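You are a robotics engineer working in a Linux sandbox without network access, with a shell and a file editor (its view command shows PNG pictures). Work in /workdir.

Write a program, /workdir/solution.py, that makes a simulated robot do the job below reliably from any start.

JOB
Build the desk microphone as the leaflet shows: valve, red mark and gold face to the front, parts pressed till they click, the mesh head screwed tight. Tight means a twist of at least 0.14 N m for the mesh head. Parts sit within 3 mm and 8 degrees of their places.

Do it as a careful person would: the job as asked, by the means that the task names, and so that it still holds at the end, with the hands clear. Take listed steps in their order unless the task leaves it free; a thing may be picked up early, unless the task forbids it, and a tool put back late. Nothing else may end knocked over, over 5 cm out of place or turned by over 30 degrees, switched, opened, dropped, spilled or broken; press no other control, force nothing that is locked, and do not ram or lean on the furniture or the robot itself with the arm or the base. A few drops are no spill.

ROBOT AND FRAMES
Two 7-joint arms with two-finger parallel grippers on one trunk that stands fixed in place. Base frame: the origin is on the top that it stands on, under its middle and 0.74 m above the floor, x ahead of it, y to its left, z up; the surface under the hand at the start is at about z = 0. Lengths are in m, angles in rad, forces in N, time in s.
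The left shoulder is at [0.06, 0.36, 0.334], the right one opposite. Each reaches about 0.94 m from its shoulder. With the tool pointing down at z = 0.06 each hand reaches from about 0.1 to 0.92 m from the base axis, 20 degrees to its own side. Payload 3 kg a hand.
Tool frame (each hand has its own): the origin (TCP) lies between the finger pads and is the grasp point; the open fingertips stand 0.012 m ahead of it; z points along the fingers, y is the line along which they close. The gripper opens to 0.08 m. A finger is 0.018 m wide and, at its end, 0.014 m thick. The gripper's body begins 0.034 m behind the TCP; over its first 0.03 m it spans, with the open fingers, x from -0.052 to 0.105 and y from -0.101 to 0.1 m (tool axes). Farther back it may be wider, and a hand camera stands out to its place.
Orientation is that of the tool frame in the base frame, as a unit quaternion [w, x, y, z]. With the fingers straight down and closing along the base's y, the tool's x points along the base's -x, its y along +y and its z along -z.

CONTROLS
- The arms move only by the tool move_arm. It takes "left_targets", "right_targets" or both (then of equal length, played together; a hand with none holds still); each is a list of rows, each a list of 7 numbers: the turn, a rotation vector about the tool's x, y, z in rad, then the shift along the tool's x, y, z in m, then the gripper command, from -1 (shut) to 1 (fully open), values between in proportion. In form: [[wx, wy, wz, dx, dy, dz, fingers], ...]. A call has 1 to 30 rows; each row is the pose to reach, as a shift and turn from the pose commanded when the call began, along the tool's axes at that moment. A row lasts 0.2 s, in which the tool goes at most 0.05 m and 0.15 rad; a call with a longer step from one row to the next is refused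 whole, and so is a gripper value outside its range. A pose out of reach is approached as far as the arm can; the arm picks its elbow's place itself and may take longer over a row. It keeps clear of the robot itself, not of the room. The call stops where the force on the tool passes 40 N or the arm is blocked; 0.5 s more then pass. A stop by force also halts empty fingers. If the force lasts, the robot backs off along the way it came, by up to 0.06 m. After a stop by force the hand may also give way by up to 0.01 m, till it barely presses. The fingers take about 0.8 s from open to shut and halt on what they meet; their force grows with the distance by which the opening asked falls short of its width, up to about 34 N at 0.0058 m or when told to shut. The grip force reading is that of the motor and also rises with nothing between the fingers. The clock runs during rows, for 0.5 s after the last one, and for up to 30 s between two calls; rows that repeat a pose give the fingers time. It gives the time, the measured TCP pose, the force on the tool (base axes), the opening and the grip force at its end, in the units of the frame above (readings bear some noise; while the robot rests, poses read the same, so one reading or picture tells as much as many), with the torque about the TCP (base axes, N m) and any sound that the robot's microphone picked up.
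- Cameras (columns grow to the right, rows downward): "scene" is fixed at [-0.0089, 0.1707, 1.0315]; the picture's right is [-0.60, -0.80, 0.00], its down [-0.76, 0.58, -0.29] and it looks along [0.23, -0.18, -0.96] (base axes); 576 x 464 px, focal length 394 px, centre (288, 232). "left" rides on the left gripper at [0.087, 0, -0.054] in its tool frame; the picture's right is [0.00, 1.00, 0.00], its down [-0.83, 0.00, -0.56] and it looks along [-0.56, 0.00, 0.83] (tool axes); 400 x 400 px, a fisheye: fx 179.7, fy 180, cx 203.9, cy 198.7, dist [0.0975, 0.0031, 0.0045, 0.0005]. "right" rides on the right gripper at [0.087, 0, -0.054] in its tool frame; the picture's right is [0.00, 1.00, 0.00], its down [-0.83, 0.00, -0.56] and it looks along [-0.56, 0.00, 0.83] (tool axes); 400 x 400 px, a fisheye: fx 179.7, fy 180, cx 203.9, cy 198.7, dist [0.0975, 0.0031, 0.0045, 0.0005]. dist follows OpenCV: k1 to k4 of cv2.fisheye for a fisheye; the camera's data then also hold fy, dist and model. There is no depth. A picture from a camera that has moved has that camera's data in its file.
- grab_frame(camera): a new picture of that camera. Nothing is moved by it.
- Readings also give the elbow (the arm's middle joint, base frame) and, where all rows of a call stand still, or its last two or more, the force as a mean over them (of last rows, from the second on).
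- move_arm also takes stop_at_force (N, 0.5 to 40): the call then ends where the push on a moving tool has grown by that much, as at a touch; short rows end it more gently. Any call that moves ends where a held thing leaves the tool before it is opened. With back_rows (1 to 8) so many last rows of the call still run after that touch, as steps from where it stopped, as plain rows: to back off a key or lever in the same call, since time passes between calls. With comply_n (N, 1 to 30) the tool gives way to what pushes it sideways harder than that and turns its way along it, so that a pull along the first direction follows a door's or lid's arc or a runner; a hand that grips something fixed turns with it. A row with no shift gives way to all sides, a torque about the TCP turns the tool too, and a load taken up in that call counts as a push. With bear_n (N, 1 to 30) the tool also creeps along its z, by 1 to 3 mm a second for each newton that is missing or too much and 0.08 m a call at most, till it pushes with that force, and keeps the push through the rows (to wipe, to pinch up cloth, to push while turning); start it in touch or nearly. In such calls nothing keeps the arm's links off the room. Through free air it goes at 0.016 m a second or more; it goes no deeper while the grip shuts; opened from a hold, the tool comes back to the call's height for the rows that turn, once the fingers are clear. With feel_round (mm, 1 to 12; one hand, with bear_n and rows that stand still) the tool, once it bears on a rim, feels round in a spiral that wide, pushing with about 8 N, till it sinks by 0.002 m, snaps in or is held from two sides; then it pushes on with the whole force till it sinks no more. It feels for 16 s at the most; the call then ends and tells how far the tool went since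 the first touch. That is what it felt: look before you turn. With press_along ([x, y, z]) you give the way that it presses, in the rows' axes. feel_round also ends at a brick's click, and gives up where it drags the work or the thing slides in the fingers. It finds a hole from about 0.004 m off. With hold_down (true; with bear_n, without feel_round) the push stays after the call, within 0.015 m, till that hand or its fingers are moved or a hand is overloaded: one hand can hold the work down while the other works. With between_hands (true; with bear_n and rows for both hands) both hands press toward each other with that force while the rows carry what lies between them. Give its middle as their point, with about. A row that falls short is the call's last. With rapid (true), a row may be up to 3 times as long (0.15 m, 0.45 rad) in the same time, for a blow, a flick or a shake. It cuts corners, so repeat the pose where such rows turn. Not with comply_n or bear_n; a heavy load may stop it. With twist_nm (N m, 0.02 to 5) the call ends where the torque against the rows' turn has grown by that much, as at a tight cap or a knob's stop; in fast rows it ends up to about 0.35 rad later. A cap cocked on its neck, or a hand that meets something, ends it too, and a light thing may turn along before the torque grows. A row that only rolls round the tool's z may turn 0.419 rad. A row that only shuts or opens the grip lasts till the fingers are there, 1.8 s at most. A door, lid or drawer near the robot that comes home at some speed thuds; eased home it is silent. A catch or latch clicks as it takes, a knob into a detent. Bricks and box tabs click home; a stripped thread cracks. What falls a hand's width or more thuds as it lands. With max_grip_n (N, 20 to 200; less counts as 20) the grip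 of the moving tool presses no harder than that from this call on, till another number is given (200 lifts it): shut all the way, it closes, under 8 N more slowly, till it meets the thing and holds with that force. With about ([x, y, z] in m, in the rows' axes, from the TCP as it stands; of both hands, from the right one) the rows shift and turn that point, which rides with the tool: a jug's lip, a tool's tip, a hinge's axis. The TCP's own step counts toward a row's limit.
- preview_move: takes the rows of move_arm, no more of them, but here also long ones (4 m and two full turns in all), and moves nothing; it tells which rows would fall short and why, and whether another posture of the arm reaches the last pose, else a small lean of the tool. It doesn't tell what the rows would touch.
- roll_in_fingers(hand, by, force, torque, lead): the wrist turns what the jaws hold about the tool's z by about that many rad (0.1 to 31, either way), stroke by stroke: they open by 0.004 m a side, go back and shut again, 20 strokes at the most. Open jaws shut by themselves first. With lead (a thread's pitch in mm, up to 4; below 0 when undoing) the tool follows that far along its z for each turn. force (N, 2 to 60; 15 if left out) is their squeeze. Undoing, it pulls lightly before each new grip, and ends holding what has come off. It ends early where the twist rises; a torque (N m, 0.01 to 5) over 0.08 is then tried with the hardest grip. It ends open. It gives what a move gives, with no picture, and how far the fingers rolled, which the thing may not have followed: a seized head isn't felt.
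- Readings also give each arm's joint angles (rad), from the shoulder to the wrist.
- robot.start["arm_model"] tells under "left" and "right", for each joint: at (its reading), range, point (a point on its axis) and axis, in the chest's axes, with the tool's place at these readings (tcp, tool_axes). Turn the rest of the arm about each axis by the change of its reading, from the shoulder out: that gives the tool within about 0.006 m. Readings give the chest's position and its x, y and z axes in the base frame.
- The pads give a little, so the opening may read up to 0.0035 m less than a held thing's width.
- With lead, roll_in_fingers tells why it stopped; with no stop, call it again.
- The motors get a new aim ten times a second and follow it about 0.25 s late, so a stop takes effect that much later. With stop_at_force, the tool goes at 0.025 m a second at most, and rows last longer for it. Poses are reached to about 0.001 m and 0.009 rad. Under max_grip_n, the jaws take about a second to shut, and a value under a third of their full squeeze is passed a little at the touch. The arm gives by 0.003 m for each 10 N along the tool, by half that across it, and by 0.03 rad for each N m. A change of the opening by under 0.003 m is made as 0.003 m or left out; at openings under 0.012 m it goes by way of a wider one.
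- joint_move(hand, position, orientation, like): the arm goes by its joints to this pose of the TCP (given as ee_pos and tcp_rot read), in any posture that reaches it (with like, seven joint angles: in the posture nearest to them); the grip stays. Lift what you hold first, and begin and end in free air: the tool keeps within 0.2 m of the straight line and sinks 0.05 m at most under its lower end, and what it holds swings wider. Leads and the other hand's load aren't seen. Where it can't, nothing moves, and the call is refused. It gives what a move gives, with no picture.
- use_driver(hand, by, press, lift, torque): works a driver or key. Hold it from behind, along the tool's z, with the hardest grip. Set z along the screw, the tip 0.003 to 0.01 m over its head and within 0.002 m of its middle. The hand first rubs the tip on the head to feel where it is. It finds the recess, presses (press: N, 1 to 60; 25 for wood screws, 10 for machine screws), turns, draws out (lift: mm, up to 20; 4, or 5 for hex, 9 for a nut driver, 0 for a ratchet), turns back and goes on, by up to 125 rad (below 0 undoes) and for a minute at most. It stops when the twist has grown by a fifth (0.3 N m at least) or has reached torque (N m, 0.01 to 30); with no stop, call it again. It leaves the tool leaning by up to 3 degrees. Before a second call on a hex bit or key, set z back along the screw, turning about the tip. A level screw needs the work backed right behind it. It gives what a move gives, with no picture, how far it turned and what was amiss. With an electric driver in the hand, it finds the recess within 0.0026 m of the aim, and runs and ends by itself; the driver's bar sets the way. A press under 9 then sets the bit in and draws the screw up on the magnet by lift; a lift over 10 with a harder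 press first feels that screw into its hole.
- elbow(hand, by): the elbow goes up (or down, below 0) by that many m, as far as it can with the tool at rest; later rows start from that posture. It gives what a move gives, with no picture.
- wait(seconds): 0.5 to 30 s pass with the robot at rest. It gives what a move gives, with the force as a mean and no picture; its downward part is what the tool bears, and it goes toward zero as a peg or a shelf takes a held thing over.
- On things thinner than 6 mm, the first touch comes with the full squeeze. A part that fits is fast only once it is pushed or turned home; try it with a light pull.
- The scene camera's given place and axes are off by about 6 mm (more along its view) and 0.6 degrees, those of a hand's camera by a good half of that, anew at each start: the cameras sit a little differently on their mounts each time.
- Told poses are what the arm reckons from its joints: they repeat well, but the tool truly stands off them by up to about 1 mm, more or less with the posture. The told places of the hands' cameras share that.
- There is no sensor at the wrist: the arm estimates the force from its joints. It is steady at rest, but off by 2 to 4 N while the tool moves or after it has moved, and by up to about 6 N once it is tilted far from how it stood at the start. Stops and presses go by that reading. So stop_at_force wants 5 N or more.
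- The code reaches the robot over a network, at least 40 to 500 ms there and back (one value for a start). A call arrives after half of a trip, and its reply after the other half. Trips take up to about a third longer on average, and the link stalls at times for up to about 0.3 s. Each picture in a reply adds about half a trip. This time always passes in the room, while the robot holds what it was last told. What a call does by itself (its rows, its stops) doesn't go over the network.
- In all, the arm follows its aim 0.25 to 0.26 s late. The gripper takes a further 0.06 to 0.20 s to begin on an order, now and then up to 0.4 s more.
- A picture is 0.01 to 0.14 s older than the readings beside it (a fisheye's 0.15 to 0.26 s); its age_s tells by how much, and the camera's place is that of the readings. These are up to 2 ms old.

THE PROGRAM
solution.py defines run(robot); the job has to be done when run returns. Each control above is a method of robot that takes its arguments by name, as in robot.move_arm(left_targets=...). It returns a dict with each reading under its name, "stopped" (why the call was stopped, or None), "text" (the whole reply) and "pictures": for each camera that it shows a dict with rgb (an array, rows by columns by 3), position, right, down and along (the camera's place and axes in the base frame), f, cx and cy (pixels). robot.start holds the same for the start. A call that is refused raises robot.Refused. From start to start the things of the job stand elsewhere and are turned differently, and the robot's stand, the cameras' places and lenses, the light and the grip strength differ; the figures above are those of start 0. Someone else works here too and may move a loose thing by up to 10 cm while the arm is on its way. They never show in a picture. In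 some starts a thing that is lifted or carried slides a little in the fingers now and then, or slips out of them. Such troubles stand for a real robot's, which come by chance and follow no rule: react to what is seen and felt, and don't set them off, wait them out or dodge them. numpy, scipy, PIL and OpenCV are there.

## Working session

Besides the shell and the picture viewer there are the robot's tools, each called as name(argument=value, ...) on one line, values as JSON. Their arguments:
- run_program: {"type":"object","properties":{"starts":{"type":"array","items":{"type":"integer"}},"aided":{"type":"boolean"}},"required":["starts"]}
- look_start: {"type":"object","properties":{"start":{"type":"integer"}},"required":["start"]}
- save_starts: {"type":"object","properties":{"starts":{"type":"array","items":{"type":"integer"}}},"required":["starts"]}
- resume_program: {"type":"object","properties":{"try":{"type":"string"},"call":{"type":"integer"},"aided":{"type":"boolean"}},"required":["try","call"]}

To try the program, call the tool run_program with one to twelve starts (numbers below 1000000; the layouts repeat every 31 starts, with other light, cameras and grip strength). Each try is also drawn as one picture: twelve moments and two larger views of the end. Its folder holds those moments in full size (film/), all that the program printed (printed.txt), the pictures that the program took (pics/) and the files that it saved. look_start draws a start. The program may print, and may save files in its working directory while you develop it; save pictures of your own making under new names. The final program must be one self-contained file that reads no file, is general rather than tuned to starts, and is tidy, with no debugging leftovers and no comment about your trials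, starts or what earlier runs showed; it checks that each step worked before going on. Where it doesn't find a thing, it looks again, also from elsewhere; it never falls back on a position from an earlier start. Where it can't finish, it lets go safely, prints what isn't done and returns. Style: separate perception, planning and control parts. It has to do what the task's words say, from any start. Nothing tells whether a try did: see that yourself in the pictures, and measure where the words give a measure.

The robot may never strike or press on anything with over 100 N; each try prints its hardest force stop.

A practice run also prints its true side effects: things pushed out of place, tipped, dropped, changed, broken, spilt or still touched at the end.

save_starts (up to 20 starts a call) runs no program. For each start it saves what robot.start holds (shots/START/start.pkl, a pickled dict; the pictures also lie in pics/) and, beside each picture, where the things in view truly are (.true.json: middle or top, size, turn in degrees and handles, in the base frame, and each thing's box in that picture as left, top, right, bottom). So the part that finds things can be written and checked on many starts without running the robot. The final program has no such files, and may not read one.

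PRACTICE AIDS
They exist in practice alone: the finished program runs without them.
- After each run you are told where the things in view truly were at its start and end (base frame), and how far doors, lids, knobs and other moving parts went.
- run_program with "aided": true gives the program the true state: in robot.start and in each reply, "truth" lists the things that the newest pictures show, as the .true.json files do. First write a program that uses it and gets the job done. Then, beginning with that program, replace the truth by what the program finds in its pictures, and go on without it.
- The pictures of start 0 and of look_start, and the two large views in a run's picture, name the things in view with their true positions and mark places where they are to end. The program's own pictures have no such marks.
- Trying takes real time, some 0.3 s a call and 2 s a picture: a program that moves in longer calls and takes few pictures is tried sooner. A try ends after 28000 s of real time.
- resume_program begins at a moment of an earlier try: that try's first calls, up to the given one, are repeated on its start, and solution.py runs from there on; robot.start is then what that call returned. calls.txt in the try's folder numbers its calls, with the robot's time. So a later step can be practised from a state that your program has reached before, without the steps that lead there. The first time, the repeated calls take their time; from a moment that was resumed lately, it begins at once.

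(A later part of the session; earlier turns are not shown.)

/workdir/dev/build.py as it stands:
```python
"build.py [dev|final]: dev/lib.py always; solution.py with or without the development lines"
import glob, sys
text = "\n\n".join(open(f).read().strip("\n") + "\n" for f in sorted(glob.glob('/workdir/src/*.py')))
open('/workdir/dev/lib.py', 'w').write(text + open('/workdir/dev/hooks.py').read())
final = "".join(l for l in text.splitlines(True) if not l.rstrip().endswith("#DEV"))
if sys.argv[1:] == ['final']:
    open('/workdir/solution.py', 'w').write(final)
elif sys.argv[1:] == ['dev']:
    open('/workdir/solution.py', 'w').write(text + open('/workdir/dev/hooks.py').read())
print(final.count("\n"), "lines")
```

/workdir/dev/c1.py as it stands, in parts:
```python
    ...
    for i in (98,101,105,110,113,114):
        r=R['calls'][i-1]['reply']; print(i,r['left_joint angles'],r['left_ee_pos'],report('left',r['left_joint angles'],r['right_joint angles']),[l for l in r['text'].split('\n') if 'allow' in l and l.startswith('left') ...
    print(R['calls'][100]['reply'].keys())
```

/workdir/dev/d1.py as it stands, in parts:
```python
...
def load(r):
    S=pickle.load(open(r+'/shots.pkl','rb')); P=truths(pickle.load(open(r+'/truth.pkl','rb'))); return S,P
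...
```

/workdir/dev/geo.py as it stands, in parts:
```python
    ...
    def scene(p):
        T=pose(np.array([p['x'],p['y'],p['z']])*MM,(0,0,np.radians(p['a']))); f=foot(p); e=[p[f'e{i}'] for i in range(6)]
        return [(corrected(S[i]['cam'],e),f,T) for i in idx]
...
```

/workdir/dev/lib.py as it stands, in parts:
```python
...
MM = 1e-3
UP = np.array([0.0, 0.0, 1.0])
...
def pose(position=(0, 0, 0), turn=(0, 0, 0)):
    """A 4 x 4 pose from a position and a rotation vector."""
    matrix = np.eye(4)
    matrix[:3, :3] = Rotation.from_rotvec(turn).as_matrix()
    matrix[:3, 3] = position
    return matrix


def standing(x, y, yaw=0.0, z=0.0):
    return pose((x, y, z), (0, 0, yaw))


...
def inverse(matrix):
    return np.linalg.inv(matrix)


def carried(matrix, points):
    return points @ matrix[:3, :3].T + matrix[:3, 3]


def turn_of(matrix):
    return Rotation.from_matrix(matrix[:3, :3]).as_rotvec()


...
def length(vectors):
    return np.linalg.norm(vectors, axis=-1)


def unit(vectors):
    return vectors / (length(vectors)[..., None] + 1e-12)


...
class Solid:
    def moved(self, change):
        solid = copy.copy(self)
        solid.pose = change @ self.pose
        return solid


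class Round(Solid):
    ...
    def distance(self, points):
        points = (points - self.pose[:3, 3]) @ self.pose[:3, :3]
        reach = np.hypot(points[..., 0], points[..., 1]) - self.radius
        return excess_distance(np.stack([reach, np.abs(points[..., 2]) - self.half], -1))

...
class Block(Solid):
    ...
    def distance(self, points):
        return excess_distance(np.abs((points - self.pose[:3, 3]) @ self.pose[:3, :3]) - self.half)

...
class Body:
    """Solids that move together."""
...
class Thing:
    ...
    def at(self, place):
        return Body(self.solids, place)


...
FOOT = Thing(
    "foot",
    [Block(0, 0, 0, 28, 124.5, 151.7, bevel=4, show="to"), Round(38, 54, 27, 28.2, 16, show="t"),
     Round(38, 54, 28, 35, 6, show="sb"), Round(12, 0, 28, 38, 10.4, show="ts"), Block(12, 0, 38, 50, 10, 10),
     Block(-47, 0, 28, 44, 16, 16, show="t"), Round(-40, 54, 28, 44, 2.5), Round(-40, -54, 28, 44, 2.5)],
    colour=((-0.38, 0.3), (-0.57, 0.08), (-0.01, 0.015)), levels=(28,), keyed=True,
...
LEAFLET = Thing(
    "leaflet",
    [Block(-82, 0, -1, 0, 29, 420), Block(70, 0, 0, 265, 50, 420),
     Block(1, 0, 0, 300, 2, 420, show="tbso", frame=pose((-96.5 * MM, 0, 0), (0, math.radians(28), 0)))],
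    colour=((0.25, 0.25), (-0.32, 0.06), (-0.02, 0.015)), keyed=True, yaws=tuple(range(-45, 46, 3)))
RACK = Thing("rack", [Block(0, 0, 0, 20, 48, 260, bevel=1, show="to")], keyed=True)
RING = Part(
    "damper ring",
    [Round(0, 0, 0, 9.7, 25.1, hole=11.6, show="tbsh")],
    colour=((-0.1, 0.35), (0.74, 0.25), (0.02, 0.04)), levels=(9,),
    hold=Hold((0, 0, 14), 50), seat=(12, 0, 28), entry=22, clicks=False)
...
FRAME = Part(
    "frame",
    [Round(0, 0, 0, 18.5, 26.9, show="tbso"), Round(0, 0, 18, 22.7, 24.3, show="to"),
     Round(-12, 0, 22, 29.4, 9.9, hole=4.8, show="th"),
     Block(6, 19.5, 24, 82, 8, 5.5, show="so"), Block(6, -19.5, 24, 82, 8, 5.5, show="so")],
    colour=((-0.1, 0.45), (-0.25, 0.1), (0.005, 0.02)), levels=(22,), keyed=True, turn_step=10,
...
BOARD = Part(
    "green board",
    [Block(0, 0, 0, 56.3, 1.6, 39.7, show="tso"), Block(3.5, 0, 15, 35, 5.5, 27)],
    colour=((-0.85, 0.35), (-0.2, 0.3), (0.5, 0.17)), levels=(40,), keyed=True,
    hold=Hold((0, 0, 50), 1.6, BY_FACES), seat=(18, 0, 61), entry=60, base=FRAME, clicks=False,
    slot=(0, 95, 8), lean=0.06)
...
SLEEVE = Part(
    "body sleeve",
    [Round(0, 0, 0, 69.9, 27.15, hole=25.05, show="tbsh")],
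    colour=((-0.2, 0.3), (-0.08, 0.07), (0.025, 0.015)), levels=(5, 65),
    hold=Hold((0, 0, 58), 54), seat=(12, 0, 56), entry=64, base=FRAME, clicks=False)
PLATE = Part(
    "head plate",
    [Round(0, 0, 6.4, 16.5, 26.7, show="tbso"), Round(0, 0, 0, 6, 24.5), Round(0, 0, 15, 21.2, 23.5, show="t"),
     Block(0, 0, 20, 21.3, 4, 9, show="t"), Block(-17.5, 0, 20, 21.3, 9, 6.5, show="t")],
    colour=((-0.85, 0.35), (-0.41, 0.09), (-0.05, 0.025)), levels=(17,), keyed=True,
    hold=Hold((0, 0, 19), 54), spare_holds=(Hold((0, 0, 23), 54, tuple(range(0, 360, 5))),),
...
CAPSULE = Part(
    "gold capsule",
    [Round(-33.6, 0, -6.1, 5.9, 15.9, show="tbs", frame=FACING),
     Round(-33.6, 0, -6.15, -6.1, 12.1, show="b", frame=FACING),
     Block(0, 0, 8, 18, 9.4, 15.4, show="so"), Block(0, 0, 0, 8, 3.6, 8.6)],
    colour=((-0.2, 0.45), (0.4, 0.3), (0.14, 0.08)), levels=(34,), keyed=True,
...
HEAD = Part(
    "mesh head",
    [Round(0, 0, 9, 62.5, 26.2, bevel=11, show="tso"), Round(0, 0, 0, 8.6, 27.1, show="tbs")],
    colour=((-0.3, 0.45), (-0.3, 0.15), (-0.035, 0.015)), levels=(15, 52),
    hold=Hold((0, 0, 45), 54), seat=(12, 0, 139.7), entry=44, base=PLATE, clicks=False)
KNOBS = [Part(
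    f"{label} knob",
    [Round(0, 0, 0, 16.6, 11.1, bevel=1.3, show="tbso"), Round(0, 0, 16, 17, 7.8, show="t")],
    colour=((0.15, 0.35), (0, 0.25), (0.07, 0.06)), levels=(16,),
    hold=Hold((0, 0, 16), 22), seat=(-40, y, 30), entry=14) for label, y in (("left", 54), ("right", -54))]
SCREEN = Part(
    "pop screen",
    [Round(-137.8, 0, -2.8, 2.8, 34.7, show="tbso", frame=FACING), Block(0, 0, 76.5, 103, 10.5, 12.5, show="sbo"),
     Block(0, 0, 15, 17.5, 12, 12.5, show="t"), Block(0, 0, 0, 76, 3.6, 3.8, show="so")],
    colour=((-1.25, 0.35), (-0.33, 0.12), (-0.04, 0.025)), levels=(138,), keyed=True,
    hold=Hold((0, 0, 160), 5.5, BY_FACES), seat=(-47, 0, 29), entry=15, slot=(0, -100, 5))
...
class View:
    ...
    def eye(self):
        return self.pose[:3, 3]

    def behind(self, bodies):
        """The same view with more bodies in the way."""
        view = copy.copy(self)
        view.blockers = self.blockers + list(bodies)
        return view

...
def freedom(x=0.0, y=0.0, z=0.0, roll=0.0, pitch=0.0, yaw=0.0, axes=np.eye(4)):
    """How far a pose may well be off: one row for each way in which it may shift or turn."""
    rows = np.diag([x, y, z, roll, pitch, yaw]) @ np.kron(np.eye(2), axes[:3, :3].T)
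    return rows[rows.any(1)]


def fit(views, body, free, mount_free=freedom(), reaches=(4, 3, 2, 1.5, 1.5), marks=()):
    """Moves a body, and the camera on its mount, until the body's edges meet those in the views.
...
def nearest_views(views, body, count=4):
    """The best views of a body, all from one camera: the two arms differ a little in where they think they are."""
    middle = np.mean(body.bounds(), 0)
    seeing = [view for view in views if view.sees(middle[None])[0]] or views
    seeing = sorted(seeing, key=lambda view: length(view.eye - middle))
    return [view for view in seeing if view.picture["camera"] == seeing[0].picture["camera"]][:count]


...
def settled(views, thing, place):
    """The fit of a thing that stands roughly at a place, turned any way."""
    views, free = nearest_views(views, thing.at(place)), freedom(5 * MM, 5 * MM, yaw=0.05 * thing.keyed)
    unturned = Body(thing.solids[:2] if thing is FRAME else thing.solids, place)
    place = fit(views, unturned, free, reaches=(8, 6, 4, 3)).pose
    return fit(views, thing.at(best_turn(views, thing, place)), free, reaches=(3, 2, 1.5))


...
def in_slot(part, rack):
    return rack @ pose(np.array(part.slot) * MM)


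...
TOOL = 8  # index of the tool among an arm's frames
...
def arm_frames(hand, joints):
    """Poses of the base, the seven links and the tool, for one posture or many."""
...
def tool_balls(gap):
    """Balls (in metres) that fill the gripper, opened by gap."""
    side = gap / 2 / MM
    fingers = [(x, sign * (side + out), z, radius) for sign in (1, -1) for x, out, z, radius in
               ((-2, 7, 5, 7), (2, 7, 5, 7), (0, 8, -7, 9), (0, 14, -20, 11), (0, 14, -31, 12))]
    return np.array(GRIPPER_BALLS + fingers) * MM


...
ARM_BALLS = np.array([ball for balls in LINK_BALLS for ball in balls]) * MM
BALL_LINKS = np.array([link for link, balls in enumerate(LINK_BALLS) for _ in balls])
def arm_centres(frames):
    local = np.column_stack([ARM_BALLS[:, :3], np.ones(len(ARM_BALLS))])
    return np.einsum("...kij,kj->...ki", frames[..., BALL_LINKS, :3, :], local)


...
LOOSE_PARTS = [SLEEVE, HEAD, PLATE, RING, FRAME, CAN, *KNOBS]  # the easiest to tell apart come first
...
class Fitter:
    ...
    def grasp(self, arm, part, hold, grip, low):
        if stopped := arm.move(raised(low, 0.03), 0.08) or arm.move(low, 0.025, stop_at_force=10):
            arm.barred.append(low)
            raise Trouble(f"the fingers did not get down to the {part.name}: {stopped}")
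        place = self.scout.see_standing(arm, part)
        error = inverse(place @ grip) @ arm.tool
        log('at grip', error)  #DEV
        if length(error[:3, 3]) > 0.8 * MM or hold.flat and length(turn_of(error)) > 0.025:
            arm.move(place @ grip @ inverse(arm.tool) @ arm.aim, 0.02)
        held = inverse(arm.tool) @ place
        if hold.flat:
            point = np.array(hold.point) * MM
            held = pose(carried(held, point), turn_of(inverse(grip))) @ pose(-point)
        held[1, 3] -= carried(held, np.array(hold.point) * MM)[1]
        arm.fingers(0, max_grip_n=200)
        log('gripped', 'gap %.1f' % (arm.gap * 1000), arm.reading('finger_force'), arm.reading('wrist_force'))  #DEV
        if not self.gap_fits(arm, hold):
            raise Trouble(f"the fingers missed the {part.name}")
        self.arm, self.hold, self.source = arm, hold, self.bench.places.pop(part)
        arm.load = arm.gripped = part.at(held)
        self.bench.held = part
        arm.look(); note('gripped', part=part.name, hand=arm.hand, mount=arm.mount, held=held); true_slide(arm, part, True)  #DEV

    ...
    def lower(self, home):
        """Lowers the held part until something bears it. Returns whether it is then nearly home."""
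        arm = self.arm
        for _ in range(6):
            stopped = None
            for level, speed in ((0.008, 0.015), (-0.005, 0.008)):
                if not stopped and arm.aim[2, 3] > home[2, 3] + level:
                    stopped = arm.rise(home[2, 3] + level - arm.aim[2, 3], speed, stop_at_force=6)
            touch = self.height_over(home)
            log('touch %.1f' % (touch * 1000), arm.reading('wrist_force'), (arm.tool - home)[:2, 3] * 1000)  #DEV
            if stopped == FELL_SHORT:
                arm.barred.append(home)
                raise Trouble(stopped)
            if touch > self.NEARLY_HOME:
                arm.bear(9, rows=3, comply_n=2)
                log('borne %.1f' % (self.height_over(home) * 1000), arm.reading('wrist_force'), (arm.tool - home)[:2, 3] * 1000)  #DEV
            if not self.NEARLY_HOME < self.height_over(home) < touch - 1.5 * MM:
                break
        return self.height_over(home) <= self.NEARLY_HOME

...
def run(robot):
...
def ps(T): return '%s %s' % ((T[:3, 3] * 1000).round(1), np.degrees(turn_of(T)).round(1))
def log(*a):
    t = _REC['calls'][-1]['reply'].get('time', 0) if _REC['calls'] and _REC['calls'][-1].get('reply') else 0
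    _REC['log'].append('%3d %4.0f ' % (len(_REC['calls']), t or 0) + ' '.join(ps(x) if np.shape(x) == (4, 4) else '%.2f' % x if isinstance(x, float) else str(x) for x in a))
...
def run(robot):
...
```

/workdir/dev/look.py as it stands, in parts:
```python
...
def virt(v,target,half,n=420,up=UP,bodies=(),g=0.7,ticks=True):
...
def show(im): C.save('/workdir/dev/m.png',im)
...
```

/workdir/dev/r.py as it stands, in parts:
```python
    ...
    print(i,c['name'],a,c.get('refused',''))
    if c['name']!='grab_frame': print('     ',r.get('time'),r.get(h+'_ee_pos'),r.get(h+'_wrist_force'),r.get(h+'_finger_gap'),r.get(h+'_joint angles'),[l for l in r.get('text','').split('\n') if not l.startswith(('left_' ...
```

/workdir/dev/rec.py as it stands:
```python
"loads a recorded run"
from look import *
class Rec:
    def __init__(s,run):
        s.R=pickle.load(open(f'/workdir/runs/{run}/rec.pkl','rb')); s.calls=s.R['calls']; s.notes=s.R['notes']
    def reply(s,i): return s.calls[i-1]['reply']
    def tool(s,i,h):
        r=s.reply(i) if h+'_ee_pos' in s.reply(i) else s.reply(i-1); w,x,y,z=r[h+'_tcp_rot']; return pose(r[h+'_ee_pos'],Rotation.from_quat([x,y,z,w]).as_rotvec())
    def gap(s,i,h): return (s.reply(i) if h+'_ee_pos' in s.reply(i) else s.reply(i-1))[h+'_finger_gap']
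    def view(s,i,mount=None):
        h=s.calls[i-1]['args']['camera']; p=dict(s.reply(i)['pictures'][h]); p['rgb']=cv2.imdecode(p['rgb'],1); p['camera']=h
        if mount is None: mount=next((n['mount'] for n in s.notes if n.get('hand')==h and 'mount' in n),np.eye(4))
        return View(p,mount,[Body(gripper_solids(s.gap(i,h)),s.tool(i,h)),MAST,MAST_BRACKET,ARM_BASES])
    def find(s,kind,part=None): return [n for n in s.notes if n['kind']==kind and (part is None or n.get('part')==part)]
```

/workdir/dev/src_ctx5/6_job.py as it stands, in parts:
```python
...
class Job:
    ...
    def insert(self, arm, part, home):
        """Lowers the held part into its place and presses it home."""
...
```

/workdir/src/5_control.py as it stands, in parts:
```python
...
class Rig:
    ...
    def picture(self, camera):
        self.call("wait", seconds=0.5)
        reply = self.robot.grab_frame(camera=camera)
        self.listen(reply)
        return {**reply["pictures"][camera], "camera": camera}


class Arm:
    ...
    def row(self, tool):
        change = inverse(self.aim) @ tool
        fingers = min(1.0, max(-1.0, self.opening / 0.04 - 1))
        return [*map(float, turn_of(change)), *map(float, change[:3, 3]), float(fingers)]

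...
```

```bash
cd /workdir/dev && python build.py >/dev/null && cat > /tmp/a.py <<'E'
import sys; sys.path.insert(0,'/workdir/dev')
from rec import *
np.set_printoptions(precision=1,suppress=True,linewidth=170)
r=Rec('058_start110')
scr=SCREEN.at(in_slot(SCREEN,standing(.315,-.355)))
for i in (244,245,248,249):
    q=np.array(r.reply(i)['left_joint angles']); F=arm_frames('left',q); c=arm_centres(F); d=(scr.distance(c)-ARM_BALLS[:,3])*1000
    tb=tool_balls(r.gap(i,'left')); dt=(scr.distance(carried(F[TOOL],tb[:,:3]))-tb[:,3])*1000
    k=d.argmin(); j=dt.argmin(); print(i,q,'link',BALL_LINKS[k],ARM_BALLS[k]*1000,d[k],c[k]*1000,'tool',tb[j]*1000,dt[j], 'screen top in tool', carried(inverse(F[TOOL]),np.array([[.315,-.455,.177],[.315,-.42,.143],[.315,-.43,.167]]))*1000)
print(r.tool(245,'left').round(2))
v=r.view(247); v2=r.view(251)
show(row([(v.rgb*255).astype(np.uint8),(v2.rgb*255).astype(np.uint8)]))
E
python /tmp/a.py; ls /workdir/runs/058_start110 /workdir/runs/058_start110/film
```

```text
244 [1.  0.9 0.3 1.4 0.8 1.1 1.1] link 7 [ 0.  0. 75. 46.] 72.99640530792995 [ 298.2 -323.3  220.4] tool [  0. -77. -76.  25.] 17.761235649377294 screen top in tool [[ -19.7 -129.9  -84.6]
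 [ -54.1  -96.8  -74.4]
 [ -32.6 -106.3  -85.5]]
245 [1.  1.  0.3 1.3 0.8 1.1 1. ] link 7 [ 0.  0. 75. 46.] 57.351601464817115 [ 298.  -323.7  182.2] tool [  0. -77. -76.  25.] 8.618576022144664 screen top in tool [[  10.5 -129.6 -106.7]
 [ -23.7  -96.3  -96.6]
 [  -2.2 -105.9 -107.7]]
248 [1.  1.1 0.3 1.2 0.8 1.1 1. ] link 7 [ 0.  0. 75. 46.] 47.853682845629784 [ 300.4 -328.1  127.5] tool [  0. -77. -76.  25.] 17.649192058592813 screen top in tool [[  53.6 -125.7 -141.2]
 [  19.9  -92.2 -130.1]
 [  41.2 -101.8 -141.5]]
249 [1.  1.2 0.3 1.2 0.8 1.1 1. ] link 7 [ 0.  0. 75. 46.] 54.96823321518684 [ 298.9 -328.1   97.2] tool [  0. -77. -76.  25.] 24.321009997147467 screen top in tool [[  77.6 -126.1 -160.1]
 [  43.9  -92.6 -148.9]
 [  65.3 -102.2 -160.3]]
[[-0.5 -0.3 -0.8  0.2]
 [-0.2  0.9 -0.3 -0.4]
 [ 0.8 -0.  -0.6  0.1]
 [ 0.   0.   0.   1. ]]
/workdir/runs/058_start110:
calls.txt
film
film.png
log.txt
pics
printed.txt
rec.pkl
solution.py

/workdir/runs/058_start110/film:
00_0s.png
01_37s.png
02_76s.png
03_99s.png
04_140s.png
05_194s.png
06_270s.png
07_371s.png
08_511s.png
09_599s.png
10_704s.png
11_814s.png
```

```bash
cd /workdir && dev/L 058_start109 150 | awk '$1>=245 && $1<=335' | grep -v "TRUE SLIDE\|redness"; echo; dev/L 058_start112 150 | awk '$1>=286 && $1<=312' | grep -v "TRUE SLIDE\|redness"
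```

```text
247 0 held [-1.3 -0.3 0.9] [-0. 0.2 0.] 0.67 184 slid [-1.6 -0.3 1.1] [-0. 0.3 0.] 0.72
247 0 check foot [284.5 -59.6 0.] [0. 0. 12.2] 0.91 99
247 0 base frame [0.3 0.3 0.] [0. 0. 0.] 0.82 61
249 341 before [0.5 0. 0.6] [-0. 0.3 0.2]
251 348 ~ move_arm STOP 8 (right hand): 
251 348 touch -0.4 [-0.1, -1.0, 1.3] [0.187 0.081]
252 349 bear 11 -0.4 [-2.5, -4.1, 11.0] [0.587 0.681]
253 351 bear 15 -0.5 [3.1, -6.0, 11.9] [0.487 0.581]
257 0 after [0.5 0.2 -0.2] [0. 0. -0.] 0.93 113
257 0 ----- fit the head plate
257 0 plan head plate left cost 3.26 pitch 0 [1. 0.8 0.4 1.5 -0.4 0.9 -1.1] slack 5
265 0 check head plate [234.4 -321.8 0.] [0. 0. 11.1] 0.86 97
269 0 check head plate [235.3 -321.7 0.] [0. 0. 10.3] 0.68 140
269 0 at grip [-0.7 0.2 -0.1] [0.1 -0.1 -0.4]
270 377 gripped gap 52.5 44.20 [1.4, -0.7, 0.2]
277 0 held [0.2 -0.2 0.4] [-0. -0.5 0.] 0.74 115 slid [-0.2 -0.2 0.7] [-0. -1.1 -0.] 0.73
277 0 check foot [286.1 -59.4 0.] [0. 0. 11.6] 0.90 54
277 0 base body sleeve [0.2 0.9 0.] [0. 0. 0.] 0.91 94
281 0 held [0.6 -0.2 0.4] [-0. -0.4 -0.] 0.65 118 slid [0.1 -0.3 0.8] [-0. -1. -0.] 0.70
281 0 check foot [286.7 -59.2 0.] [0. 0. 11.6] 0.91 50
281 0 base body sleeve [-0.2 0.8 0.] [0. 0. 0.] 0.84 83
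282 390 before [-0.2 -0.1 0.] [0.2 0.1 0.]
284 394 ~ move_arm STOP 9 (left hand): 
284 394 touch 1.0 [-0.1, 0.6, -0.8] [0.143 -0.381]
285 395 bear 11 0.7 [-1.7, 1.8, 10.9] [0.343 -0.581]
286 397 bear 15 0.7 [-0.3, 2.8, 13.7] [0.243 -0.681]
287 399 bear 18 0.6 [-0.8, 1.6, 17.4] [0.143 -0.681]
288 400 ~ move_arm heard: snap
288 400 bear 21 -0.3 [-0.9, 2.1, 19.9] [0.043 -0.181]
289 402 ~ move_arm heard: pop
290 403 ~ move_arm heard: snap
292 0 after [-0.2 2.3 -0.9] [0. 0. 1.4] 0.75 100
292 0 ----- fit the gold capsule
292 0 plan gold capsule left cost 2.98 pitch 20 [1. 0.8 0.2 1.7 -0. 0.4 -0.4] slack 4
296 0 racked [316.5 -329.2 12.] [-0. -0. -0.2] 0.69 49
300 0 racked [315.9 -329.7 12.] [-0. -0.1 -0.2] 0.76 60
300 0 at grip [0.6 0.2 -0.3] [-0. 0.3 -0.1]
301 416 gripped gap 11.5 44.20 [-2.2, 0.0, -0.3]
308 0 held [-0.3 0.5 0.] [-0. -0. 0.] 0.65 41 slid [-0.6 0.5 1.] [-0. -5.9 0.] 0.72
308 0 check foot [286.4 -59.2 0.] [0. 0. 11.8] 0.92 69
308 0 base head plate [-0.5 1.7 0.] [0. 0. 0.] 0.71 94
312 0 held [-0.2 0.2 0.2] [-0. 0. 0.] 0.45 42 slid [-1.9 0.6 3.3] [-0. -0.3 0.] 0.54
312 0 check foot [286.2 -58.9 0.] [0. 0. 11.8] 0.93 67
312 0 base head plate [-0.4 0.8 0.] [0. 0. 0.] 0.53 79
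314 430 before [-0.1 0.1 0.2] [-0. 0.1 -0.2]
316 432 ~ move_arm STOP 2 (left hand): 
316 432 touch 6.9 [0.0, 0.3, 1.5] [0.389 -0.17]
317 434 borne 8.1 [1.6, 0.6, -1.0] [-1.211 2.63]
321 438 ~ move_arm STOP 2 (left hand): 
321 438 touch 6.9 [-0.8, -0.2, 3.3] [0.689 -0.17]
322 439 borne 7.4 [2.9, -3.2, 1.1] [-0.311 1.63]
327 445 ~ move_arm STOP 7 (left hand): 
327 445 touch 1.2 [-1.4, -0.1, 5.1] [-0.011 0.13]
328 447 ~ move_arm heard: snap STOP 5 (left hand): the force on the tool passed its limit at 44 N (the readings
328 447 bear 11 -0.1 [1.0, -2.5, -7.3] [-0.311 0.63]
329 448 ~ move_arm heard: pop
330 450 GAVE UP the gold capsule did not stay in its place
332 454 real 330 s, cpu 24 s

286 494 gripped gap 11.6 25.70 [0.1, -1.6, -0.6]
293 0 held [-0.6 0.4 -0.1] [-0. -0. 0.] 0.41 41 slid [4.1 0.3 6.6] [0. 0.4 0.] 0.58
293 0 check foot [303.1 -34.2 0.] [0. 0. -0.7] 0.92 67
293 0 base head plate [0.2 0.9 0.] [0. 0. 0.] 0.87 85
296 0 held [-0.6 0.4 -0.1] [-0. -0. 0.] 0.47 41 slid [-1.7 0.3 0.8] [-0. 0.1 0.] 0.51
296 0 check foot [303.1 -34.1 0.] [0. 0. -0.7] 0.93 65
296 0 base head plate [0.2 1. 0.] [0. 0. 0.] 0.78 80
298 511 before [0. -0. 0.3] [0.1 0.3 0.1]
300 515 ~ move_arm STOP 6 (left hand): 
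300 515 touch 1.8 [0.8, 0.0, 0.5] [-0.004 -0.786]
301 517 ~ move_arm heard: snap, pop
301 517 bear 11 -1.8 [-5.8, 9.5, 27.2] [0.596 -1.486]
302 519 ~ move_arm heard: pop
302 519 bear 15 -5.4 [0.8, 3.3, 13.9] [-2.404 1.414]
303 521 ~ move_arm heard: snap, snap
303 521 bear 18 -6.0 [7.0, -0.6, 14.9] [-0.604 0.614]
307 0 after [0.4 0.7 -2.2] [0. 0. -0.2] 0.82 62
307 0 ----- fit the mesh head
307 0 plan mesh head right cost 1.53 pitch 0 [1.2 0.4 0.1 2.2 -0.1 0.6 -0.5] slack 5
```

```bash
cd /workdir/dev && cat > /tmp/a.py <<'E'
import sys; sys.path.insert(0,'/workdir/dev')
from rec import *
np.set_printoptions(precision=1,suppress=True,linewidth=170)
def dump(run,a,b,h):
    r=Rec(run); T0=r.tool(a,h); print(run, T0[:3,2].round(2))
    for i in range(a,b+1):
        c=r.calls[i-1]; R=c['reply']
        if c['name']=='grab_frame': continue
        T=r.tool(i,h); print(i,R['time'],c['name'][:5],{k:v for k,v in c['args'].items() if k in('bear_n','stop_at_force','comply_n')},(T-T0)[:3,3]*1000,np.degrees(turn_of(T@inverse(T0))),R[h+'_wrist_force'],R[h+'_moment'],'%.1f'%(R[h+'_finger_gap']*1000),R.get('heard'))
    return r
r=dump('058_start109',314,330,'left'); print(r.reply(328)['stopped'])
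r=dump('058_start109',282,290,'left')
r=dump('058_start112',298,305,'left')
E
python /tmp/a.py
```

```text
058_start109 [ 0.1 -0.3 -0.9]
314 430.2 move_ {} [0. 0. 0.] [ 0. -0. -0.] [0.8, 0.5, 0.6] [0.01, 0.23, -0.06] 11.5 None
315 431.3 move_ {'stop_at_force': 6} [ 0.  -0.1 -3.4] [ 0. -0. -0.] [-0.2, 0.3, 0.0] [-0.01, 0.11, 0.02] 11.5 None
316 432.4 move_ {'stop_at_force': 6} [ 0.3  0.  -3.9] [ 0. -0. -0.] [0.0, 0.3, 1.5] [-0.13, 0.23, -0.09] 11.5 None
317 433.7 move_ {'bear_n': 9, 'comply_n': 2} [-1.3  2.8 -2.7] [-0.1 -0.1  0. ] [1.6, 0.6, -1.0] [-0.28, 0.18, -0.19] 11.5 None
318 434.8 move_ {} [-1.8  2.9  1.7] [ 0.  -0.  -0.1] [0.8, -1.1, -0.6] [0.07, 0.21, -0.2] 11.5 None
319 435.8 move_ {} [0.8 0.1 1.9] [ 0.  -0.  -0.1] [0.1, -0.5, -1.9] [-0.13, 0.23, -0.13] 11.5 None
320 436.9 move_ {'stop_at_force': 6} [ 0.4  0.3 -2.6] [ 0.  -0.  -0.1] [-0.1, -0.7, -0.3] [0.11, 0.18, 0.0] 11.5 None
321 438.1 move_ {'stop_at_force': 6} [ 0.6  0.  -3.9] [ 0.  -0.  -0.1] [-0.8, -0.2, 3.3] [0.15, 0.23, -0.01] 11.5 None
322 439.3 move_ {'bear_n': 9, 'comply_n': 2} [-0.4  1.8 -3.4] [ 0.1  0.  -0.4] [2.9, -3.2, 1.1] [-0.11, 0.11, -0.1] 11.5 None
323 440.4 move_ {} [-0.9  2.2  0.7] [ 0.5  0.3 -0.4] [-0.8, -0.7, -1.4] [0.01, 0.12, -0.15] 11.5 None
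324 441.3 move_ {} [0.  1.8 1. ] [0.4 0.3 0. ] [-0.4, -1.2, -1.5] [0.01, 0.15, -0.12] 11.5 None
325 442.1 move_ {} [ 0.2  1.2 -0.3] [0.4 0.3 0. ] [-0.5, -0.7, -1.6] [-0.05, 0.21, -0.03] 11.5 None
326 443.2 move_ {'stop_at_force': 6} [ 0.   1.3 -3.3] [0.4 0.3 0. ] [0.9, -0.5, -1.6] [-0.11, 0.33, -0.01] 11.5 None
327 445.2 move_ {'stop_at_force': 6} [-0.1  0.3 -9.6] [0.1 0.3 0. ] [-1.4, -0.1, 5.1] [-0.01, 0.15, -0.07] 11.5 None
328 447.2 move_ {'bear_n': 11, 'comply_n': 3} [ -0.4   0.8 -10.9] [-0.2  0.2  0.1] [1.0, -2.5, -7.3] [-0.68, 0.06, -0.22] 11.5 snap
329 448.3 move_ {} [-1.2  1.9 -8.7] [0.1 0.3 0. ] [0.8, -0.6, -0.8] [-0.04, 0.3, -0.23] 22.4 pop
330 449.6 move_ {} [-1.4  2.6 33.7] [-0.1  0.2  0. ] [0.5, 0.3, -1.0] [-0.05, 0.21, -0.17] 22.4 None
stopped in row 5 (left hand): the force on the tool passed its limit at 44 N (the readings are from after the stop); the commanded pose is now the measured one
058_start109 [ 0.  0. -1.]
282 390.2 move_ {} [0. 0. 0.] [ 0. -0.  0.] [0.2, -0.3, 0.1] [0.1, 0.1, 0.0] 52.2 None
283 391.1 move_ {'stop_at_force': 6} [ 0.   0.1 -1.2] [ 0. -0.  0.] [0.4, -0.1, 0.1] [0.09, 0.12, 0.01] 52.2 None
284 393.6 move_ {'stop_at_force': 6} [ 0.4 -0.4 -8. ] [-0.1  0.1  0. ] [-0.1, 0.6, -0.8] [-0.04, 0.11, -0.01] 52.2 None
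285 395.2 move_ {'bear_n': 11, 'comply_n': 3} [ 0.6 -0.6 -8.3] [-0.5  0.  -0. ] [-1.7, 1.8, 10.9] [-0.01, 0.21, -0.02] 52.2 None
286 396.9 move_ {'bear_n': 15, 'comply_n': 3} [ 0.5 -0.7 -8.3] [-0.4 -0.1 -0. ] [-0.3, 2.8, 13.7] [0.01, 0.21, -0.02] 52.2 None
287 398.6 move_ {'bear_n': 18, 'comply_n': 3} [ 0.4 -0.7 -8.4] [-0.4 -0.1 -0. ] [-0.8, 1.6, 17.4] [0.03, 0.18, -0.01] 52.2 None
288 400.2 move_ {'bear_n': 21, 'comply_n': 3} [ 0.3 -0.2 -9.3] [-0.5  0.  -0. ] [-0.9, 2.1, 19.9] [0.13, 0.28, 0.01] 52.2 snap
289 401.7 move_ {} [ 0.3 -0.1 -9.3] [-0.5  0.   0.1] [0.6, -0.8, -0.2] [0.07, 0.14, -0.09] 64.3 pop
290 403.0 move_ {} [-0.6  2.  22.5] [-0.6 -0.  -0. ] [0.3, 0.4, -0.5] [-0.05, 0.14, -0.27] 64.3 snap
058_start112 [-0.  -0.3 -0.9]
298 511.1 move_ {} [0. 0. 0.] [ 0. -0. -0.] [2.0, -0.3, -1.4] [-0.11, 0.15, -0.21] 11.6 None
299 512.5 move_ {'stop_at_force': 6} [ 0.   0.4 -2.4] [ 0. -0. -0.] [2.2, -0.7, -1.5] [-0.1, 0.21, -0.08] 11.6 None
300 514.7 move_ {'stop_at_force': 6} [ 0.  -0.7 -8.9] [ 0. -0. -0.] [0.8, 0.0, 0.5] [0.02, 0.18, -0.13] 11.6 None
301 516.6 move_ {'bear_n': 11, 'comply_n': 3} [  0.6  -1.4 -12.5] [-0.6  0.1  0.1] [-5.8, 9.5, 27.2] [-0.16, 0.32, -0.13] 11.9 snap, pop
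302 518.6 move_ {'bear_n': 15, 'comply_n': 3} [ -2.4   1.5 -16.1] [-0.5 -0.3  0.2] [0.8, 3.3, 13.9] [0.16, 0.21, -0.07] 11.6 pop
303 520.6 move_ {'bear_n': 18, 'comply_n': 3} [ -0.6   0.7 -16.7] [-0.4 -0.4  0.3] [7.0, -0.6, 14.9] [-0.07, 0.34, 0.0] 11.7 snap, snap
304 522.6 move_ {} [ -0.4   1.  -16.9] [-0.5 -0.2  0.5] [1.2, -1.4, 0.3] [0.13, 0.15, -0.07] 21.6 None
305 524.1 move_ {} [-3.3  2.1 23.3] [-0.5 -0.2  0.5] [0.6, 1.0, -0.8] [-0.29, 0.07, -0.05] 21.6 None
```

```bash
cd /workdir && dev/L 058_start111 190 | awk '$1>=255' | grep -v "TRUE SLIDE\|redness" | head -40; python - <<'E'
import pickle,numpy as np
R=pickle.load(open('/workdir/runs/058_start111/rec.pkl','rb'))
print([(t['name'],t['centre'],t['yaw']) for t in R['start']['truth']])
E
```

```text
258 0 held [-0.1 0.2 0.4] [-0. 0.3 0.] 0.79 182 slid [-0.3 0.2 0.5] [-0. 0.5 0.] 0.81
258 0 check foot [296.4 -10.3 0.] [0. 0. 21.8] 0.93 66
258 0 base frame [0.2 -0.5 0.] [0. 0. 0.] 0.67 58
262 0 held [-0.2 -0. 0.6] [-0. 0.3 0.] 0.80 181 slid [-0.3 -0.1 0.6] [-0. 0.3 0.] 0.80
262 0 check foot [296.3 -10.3 0.] [0. 0. 21.8] 0.93 62
262 0 base frame [0.1 -0.6 0.] [0. 0. 0.] 0.70 58
264 328 before [-0.1 0.7 0.4] [-0.1 0.3 -0.]
266 335 ~ move_arm STOP 8 (right hand): 
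266 335 touch -0.4 [-1.8, 0.5, 0.5] [0.033 0.22]
267 336 bear 11 -0.4 [-3.2, 0.5, 9.4] [0.033 0.32]
268 338 bear 15 -0.4 [-2.0, -0.7, 15.9] [0.033 0.32]
272 0 after [-0.1 0. -0.6] [0. 0. 0.] 0.94 113
272 0 ----- fit the head plate
272 0 plan head plate right cost 3.19 pitch 20 [0.9 0.5 0.5 2.1 0.2 0.6 -1.7] slack 5
276 0 check head plate [146.2 213. 0.] [0. 0. -0.] 0.61 101
278 355 ~ move_arm STOP 6 (right hand): 
280 358 TROUBLE the fingers did not get down to the head plate: stopped in row 6 (right hand): 
280 358 plan head plate right cost 3.11 pitch -20 [0.9 0.5 0.5 2.1 0.2 0.6 1.4] slack 5
285 0 check head plate [147.8 211.2 0.] [0. 0. 0.1] 0.53 94
287 370 ~ move_arm STOP 6 (right hand): 
289 373 TROUBLE the fingers did not get down to the head plate: stopped in row 6 (right hand): 
289 373 plan head plate right cost 3.24 pitch 10 [1.3 0.4 0.1 2.2 0. 0.3 -0.2] slack 5
295 0 check head plate [148.5 213.3 0.] [0. 0. 0.1] 0.67 99
297 385 ~ move_arm STOP 6 (right hand): 
299 387 TROUBLE the fingers did not get down to the head plate: stopped in row 6 (right hand): 
299 387 plan head plate right cost 3.41 pitch 10 [1.2 0.4 0.2 2.2 -0. 0.3 -0.4] slack 5
303 0 check head plate [148.1 213.7 0.] [0. 0. 0.] 0.60 99
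305 395 ~ move_arm STOP 6 (right hand): 
307 398 TROUBLE the fingers did not get down to the head plate: stopped in row 6 (right hand): 
307 398 plan head plate right cost 3.49 pitch 10 [0.9 0.5 0.4 2.1 -0.1 0.6 -1.5] slack 5
311 0 check head plate [147.1 214. 0.] [0. 0. -0.6] 0.66 97
313 407 ~ move_arm STOP 6 (right hand): 
315 409 TROUBLE the fingers did not get down to the head plate: stopped in row 6 (right hand): 
315 409 plan head plate right cost 3.50 pitch 10 [1. 0.5 0.4 2.2 -0. 0.5 -1.3] slack 5
319 0 check head plate [147.7 215.6 0.] [0. 0. -0.3] 0.57 97
321 417 ~ move_arm STOP 6 (right hand): 
323 420 TROUBLE the fingers did not get down to the head plate: stopped in row 6 (right hand): 
323 420 GAVE UP the fingers did not get down to the head plate: stopped in row 6 (right hand): 
325 423 real 323 s, cpu 39 s
[('microphone foot', [0.296, -0.011, 0.025], -68.0), ('damper ring', [0.138, 0.115, 0.005], -98.0), ('green amplifier board', [0.32, -0.16, 0.036], -90.0), ('body sleeve', [0.308, 0.333, 0.035], -100.0), ('transformer can', [0.391, 0.133, 0.016], -78.0), ('microphone frame', [0.131, -0.134, 0.041], -126.0), ('glass valve', [0.315, -0.225, 0.038], -90.0), ('head plate', [0.133, -0.249, 0.011], -105.0), ('gold capsule', [0.315, -0.28, 0.037], -90.0), ('mesh head', [0.149, 0.213, 0.032], -122.0), ('cream knob', [0.389, 0.194, 0.009], -127.0), ('cream knob', [0.188, 0.297, 0.009], -89.0), ('pop screen', [0.315, -0.355, 0.091], -90.0), ('microphone leaflet', [0.56, 0.038, 0.133], -95.0)]
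```

```bash
cd /workdir && dev/L 058_start111 190 | grep -E "search|calib"; for r in 106 107 108 109 110 112 113; do dev/L 058_start$r | grep search | awk '{printf "%s:%s/%s ", $5, $(NF-1), $NF} END {print ""}' | sed 's/\[[0-9.]*://g'; done
```

```text
 24 0 calibrated left [-0.7 5.4 2.8] [-0.4 -0.3 0.1] foot [297.1 -11.4 0.] [0. 0. 21.6] 0.87 5
 42 0 calibrated right [1.6 -0.3 -2.8] [-0.2 0.2 0.1] foot [296. -10.8 0.] [0. 0. 21.9] 0.95 5
 42 0 search body sleeve [310.9 333.6 0.] [0. 0. 0.] 0.72 0.44
 42 0 search mesh head [133.5 -249. 0.] [0. 0. 0.] 0.72 0.43
 42 0 search head plate [146. 214.5 0.] [0. 0. -0.5] 0.64 0.27
 42 0 search damper ring [138.8 114.9 0.] [0. 0. 0.1] 0.96 0.71
 42 0 search frame [131.4 -135.1 0.] [0. 0. -36.2] 0.62 0.66
 42 0 search transformer can [392.4 131.8 0.] [0. 0. 0.] 0.88 0.75
 42 0 search left knob [388.6 195. 0.] [0. 0. 0.] 0.78 0.60
 42 0 search right knob [189.5 298.7 0.] [0. 0. 0.] 0.55 0.40
 45 0 search right knob [188.4 296.6 0.] [0. 0. 0.] 0.73 0.50
sleeve:0.59/0.28 sleeve:0.88/0.25 head:0.75/0.53 plate:0.76/0.58 ring:0.96/0.71 0.71/0.69 can:0.89/0.70 knob:0.83/0.53 knob:0.78/0.47 
sleeve:0.70/0.36 head:0.82/0.51 plate:0.85/0.75 ring:0.96/0.63 0.78/0.64 can:0.92/0.73 knob:0.78/0.64 knob:0.68/0.59 
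sleeve:0.69/0.36 head:0.69/0.57 plate:0.81/0.64 ring:0.97/0.70 0.64/0.70 can:0.83/0.74 knob:0.84/0.58 knob:0.79/0.60 
sleeve:0.65/0.40 head:0.77/0.51 plate:0.83/0.69 ring:0.94/0.66 0.78/0.62 can:0.88/0.72 knob:0.69/0.56 knob:0.58/0.39 knob:0.70/0.43 
sleeve:0.68/0.34 head:0.66/0.47 plate:0.74/0.68 ring:0.89/0.70 0.71/0.64 can:0.86/0.74 knob:0.63/0.59 knob:0.56/0.53 knob:0.71/0.52 head:0.63/0.40 
sleeve:0.89/0.33 head:0.88/0.50 plate:0.74/0.72 ring:0.96/0.70 0.68/0.62 can:0.90/0.66 knob:0.82/0.54 knob:0.79/0.53 
sleeve:0.65/0.31 head:0.77/0.45 plate:0.79/0.66 ring:0.98/0.65 0.79/0.68 can:0.93/0.74 knob:0.58/0.56 knob:0.81/0.57 knob:0.77/0.21 
```

View /workdir/runs/058_start111/film/00_0s.png

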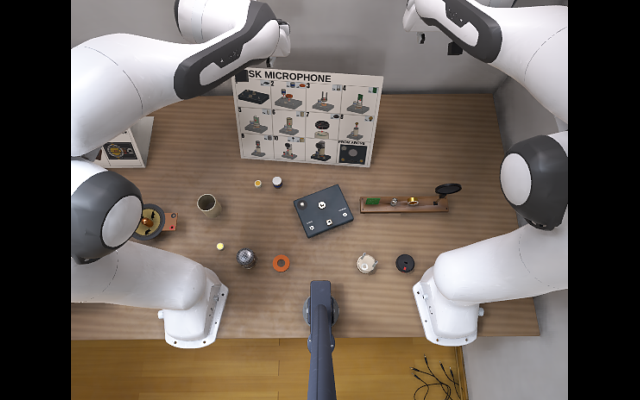

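```bash
cd /workdir && ls runs/*/rec.pkl | wc -l; nproc; cat > dev/sv.py <<'E'
"survey views of recorded runs"
import sys,glob,re; sys.path.insert(0,'/workdir/dev')
from rec import *
np.set_printoptions(precision=2,suppress=True,linewidth=170)
def survey_runs():
    out={}
    for f in sorted(glob.glob('/workdir/runs/*/log.txt')):
        t=open(f).read()
        if t.count('calibrated')>=2 and 'search' in t: out[f.split('/')[-2].split('start')[1]]=f.split('/')[-2]
    return list(out.values())
def survey_views(run):
    r=Rec(run); L=[l for l in r.R['log'] if 'calibrated' in l][:2]; last=int(L[-1].split()[0]); M={}
    for l in L:
        a=[np.array(x.split(),float) for x in re.findall(r'\[([^\]]*)\]',l)]; M[l.split()[3]]=pose(a[0]*MM,np.radians(a[1]))
    V=[r.view(i+1,M[c['args']['camera']]) for i,c in enumerate(r.calls[:last]) if c['name']=='grab_frame']
    st=int(run.split('start')[1]); tr=r.R['start'].get('truth')
    if not tr: tr=json.load(open(glob.glob(f'/workdir/shots/{st%31}/pics/*scene.true.json')[0]))
    if isinstance(tr,dict): tr=tr.get('things') or list(tr.values())[0]
    return V,tr
def true_places(tr):
    P={}; kn=list(KNOBS)
    for t in tr:
        T=standing(*t['centre'][:2],math.radians(t['yaw']+90))
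        if 'knob' in t['name']: P[kn.pop(0)]=T
        elif 'screen' in t['name']: P[RACK]=standing(t['centre'][0],t['centre'][1]+0.1)
        for k in [FOOT,LEAFLET,*LOOSE_PARTS]:
            if t['name'].endswith(k.name): P[k]=T
    return P
E
cat > /tmp/a.py <<'E'
import sys; sys.path.insert(0,'/workdir/dev')
from sv import *
import json
from multiprocessing import Pool
B=[SLEEVE,HEAD,PLATE,RING,FRAME]
def one(run):
    V,tr=survey_views(run); P=true_places(tr); out=[]
    V=[v.behind([FOOT.at(P[FOOT]),LEAFLET.at(P[LEAFLET])]) for v in V]
    for owner in B:
        s=[settled(V,k,P[owner]).support for k in B]; nv=nearest_views(V,owner.at(P[owner]))
        d=unit(np.array([v.eye-P[owner][:3,3] for v in nv])); spread=np.degrees(np.arccos((d@d.T).min().clip(-1,1))); tilt=np.degrees(np.arccos(d[:,2].min()))
        own=s[B.index(owner)]; riv=max((x,k.name) for x,k in zip(s,B) if k is not owner)
        out.append((run,owner.name,round(own,2),round(riv[0],2),riv[1],len(nv),round(spread),round(tilt),round(min(length(v.eye-P[owner][:3,3]) for v in nv),2)))
    return out
runs=survey_runs(); print(len(runs))
with Pool(4) as p: R=sum(p.map(one,runs),[])
for x in R:
    if x[3]>0.55 or x[2]-x[3]<0.1: print(*x)
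print(len(R))
E
time python /tmp/a.py
```

```text
31
2
17
044_start64 body sleeve 0.69 0.59 mesh head 2 39 64 0.42
044_start64 mesh head 0.77 0.69 frame 4 25 52 0.26
044_start64 head plate 0.86 0.58 damper ring 4 21 61 0.35
044_start64 frame 0.67 0.66 head plate 4 50 51 0.24
044_start71 mesh head 0.62 0.61 frame 2 66 55 0.29
044_start71 head plate 0.9 0.56 mesh head 4 36 49 0.22
044_start87 body sleeve 0.59 0.78 mesh head 1 0 11 0.37
044_start87 mesh head 0.64 0.63 frame 2 58 50 0.29
045_start100 body sleeve 0.65 0.79 mesh head 1 0 4 0.35
045_start100 mesh head 0.82 0.63 frame 4 57 57 0.22
045_start101 body sleeve 0.62 0.55 mesh head 2 42 68 0.44
045_start101 head plate 0.65 0.69 mesh head 1 0 5 0.36
045_start102 mesh head 0.79 0.69 frame 2 66 56 0.3
045_start103 body sleeve 0.64 0.81 mesh head 1 0 7 0.36
045_start103 mesh head 0.83 0.6 frame 2 57 63 0.37
045_start103 frame 0.62 0.68 head plate 3 52 50 0.26
045_start104 body sleeve 0.58 0.57 mesh head 2 50 68 0.38
045_start104 mesh head 0.71 0.59 frame 2 59 62 0.35
045_start105 mesh head 0.8 0.63 damper ring 2 61 59 0.34
058_start106 body sleeve 0.66 0.57 mesh head 2 50 64 0.38
058_start106 mesh head 0.85 0.68 frame 3 56 57 0.3
058_start106 head plate 0.77 0.63 mesh head 2 49 63 0.37
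058_start107 body sleeve 0.69 0.78 mesh head 1 0 7 0.36
058_start107 mesh head 0.83 0.64 frame 2 62 62 0.35
058_start108 body sleeve 0.64 0.73 mesh head 1 0 7 0.37
058_start108 mesh head 0.63 0.59 damper ring 2 70 60 0.33
058_start109 body sleeve 0.65 0.77 mesh head 1 0 8 0.37
058_start109 mesh head 0.67 0.69 frame 2 55 53 0.31
058_start110 body sleeve 0.7 0.73 mesh head 1 0 6 0.37
058_start110 mesh head 0.66 0.63 damper ring 2 61 55 0.33
058_start111 body sleeve 0.73 0.64 mesh head 2 42 67 0.42
058_start111 mesh head 0.49 0.7 frame 1 0 6 0.37
058_start111 head plate 0.6 0.72 mesh head 1 0 6 0.37
058_start112 body sleeve 0.88 0.65 mesh head 2 53 56 0.34
058_start112 mesh head 0.9 0.71 damper ring 3 57 57 0.29
058_start112 head plate 0.74 0.58 mesh head 2 51 56 0.34
058_start113 body sleeve 0.63 0.65 mesh head 2 57 61 0.35
058_start113 mesh head 0.79 0.67 damper ring 4 22 57 0.31
85
real	0m40.905s
user	1m16.232s
sys	0m0.687s
```

```bash
cd /workdir && cat > /tmp/a.py <<'E'
import sys; sys.path.insert(0,'/workdir/dev')
from sv import *
run='058_start106'; V,tr=survey_views(run); P=true_places(tr); r=Rec(run)
solids = list(RACK.solids)
for part in (BOARD, CAPSULE, SCREEN): solids += [s.moved(in_slot(part, np.eye(4))) for s in part.solids]
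B=Body(solids,P[RACK]); nv=nearest_views(V,B); print([(v.picture['camera'],v.eye) for v in nv])
for dy in (-8,-4,0,4,8,12):
    f=fit(nv,Body(solids,pose((0,dy*MM,0))@P[RACK]),freedom(8*MM,8*MM,yaw=.003),reaches=(8,6,4,3,2)); g=fit(nv,Body(solids,pose((0,dy*MM,0))@P[RACK]),freedom(3*MM,3*MM,yaw=.003),reaches=(3,2,1.5)); print(dy,ps(f.pose),round(f.support,2),ps(g.pose),round(g.support,2))
ims=[]
for c in (145,149):
  v=r.view(c); T=in_slot(BOARD,P[RACK])
  for dy in (-6,-3,0,3,6):
    place=pose((0,dy*MM,0))@T
    f=fit([v],BOARD.at(place@pose(turn=(0,BOARD.lean,0))),freedom(1.5*MM,1.5*MM,pitch=.04,axes=place),reaches=(5,4,3,2,1.5,1.5)); print(c,dy,ps(f.pose),round(f.support,2),f.count)
  ims.append(virt(v,carried(T,UP*.03),.05,bodies=[BOARD.at(T@pose(turn=(0,BOARD.lean,0)))]))
show(row(ims+[virt(nv[0],carried(P[RACK],UP*.05),.17,bodies=[B])]))
E
python /tmp/a.py
```

```text
[('left', array([0.34, 0.  , 0.19])), ('left', array([0.28, 0.01, 0.26])), ('left', array([0.15, 0.18, 0.37]))]
-8 [ 315.91 -300.59    0.  ] [ 0.    0.   -0.12] 0.7 [ 315.94 -311.87    0.  ] [ 0.    0.   -0.03] 0.7
-4 [ 315.84 -299.48    0.  ] [ 0.    0.   -0.11] 0.68 [ 315.88 -306.98    0.  ] [ 0.    0.   -0.07] 0.69
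0 [ 315.8 -299.1    0. ] [ 0.    0.   -0.11] 0.68 [ 315.86 -302.65    0.  ] [ 0.    0.   -0.11] 0.72
4 [ 315.74 -298.68    0.  ] [ 0.    0.   -0.11] 0.7 [ 315.83 -300.62    0.  ] [ 0.    0.   -0.09] 0.74
8 [ 315.66 -297.7     0.  ] [ 0.    0.   -0.12] 0.67 [ 315.65 -299.05    0.  ] [ 0.    0.   -0.07] 0.73
12 [ 315.7  -297.44    0.  ] [ 0.    0.   -0.13] 0.65 [ 315.37 -295.84    0.  ] [ 0.    0.   -0.06] 0.68
145 -6 [ 316.42 -215.69    8.  ] [0.   2.07 0.  ] 0.77 39
145 -3 [ 315.77 -213.02    8.  ] [0.   2.67 0.  ] 0.66 41
145 0 [ 314.62 -209.71    8.  ] [0.   2.07 0.  ] 0.68 41
145 3 [ 314.11 -207.14    8.  ] [0.  3.5 0. ] 0.61 41
145 6 [ 314.42 -203.98    8.  ] [0.   2.17 0.  ] 0.66 41
149 -6 [ 315.6  -215.52    8.  ] [0.   1.74 0.  ] 0.56 52
149 -3 [ 314.87 -212.24    8.  ] [0.   2.49 0.  ] 0.72 55
149 0 [ 314.37 -209.24    8.  ] [0. 3. 0.] 0.78 55
149 3 [ 314.13 -207.38    8.  ] [0.   3.18 0.  ] 0.73 55
149 6 [ 313.9  -205.29    8.  ] [0.   3.34 0.  ] 0.7 55
```

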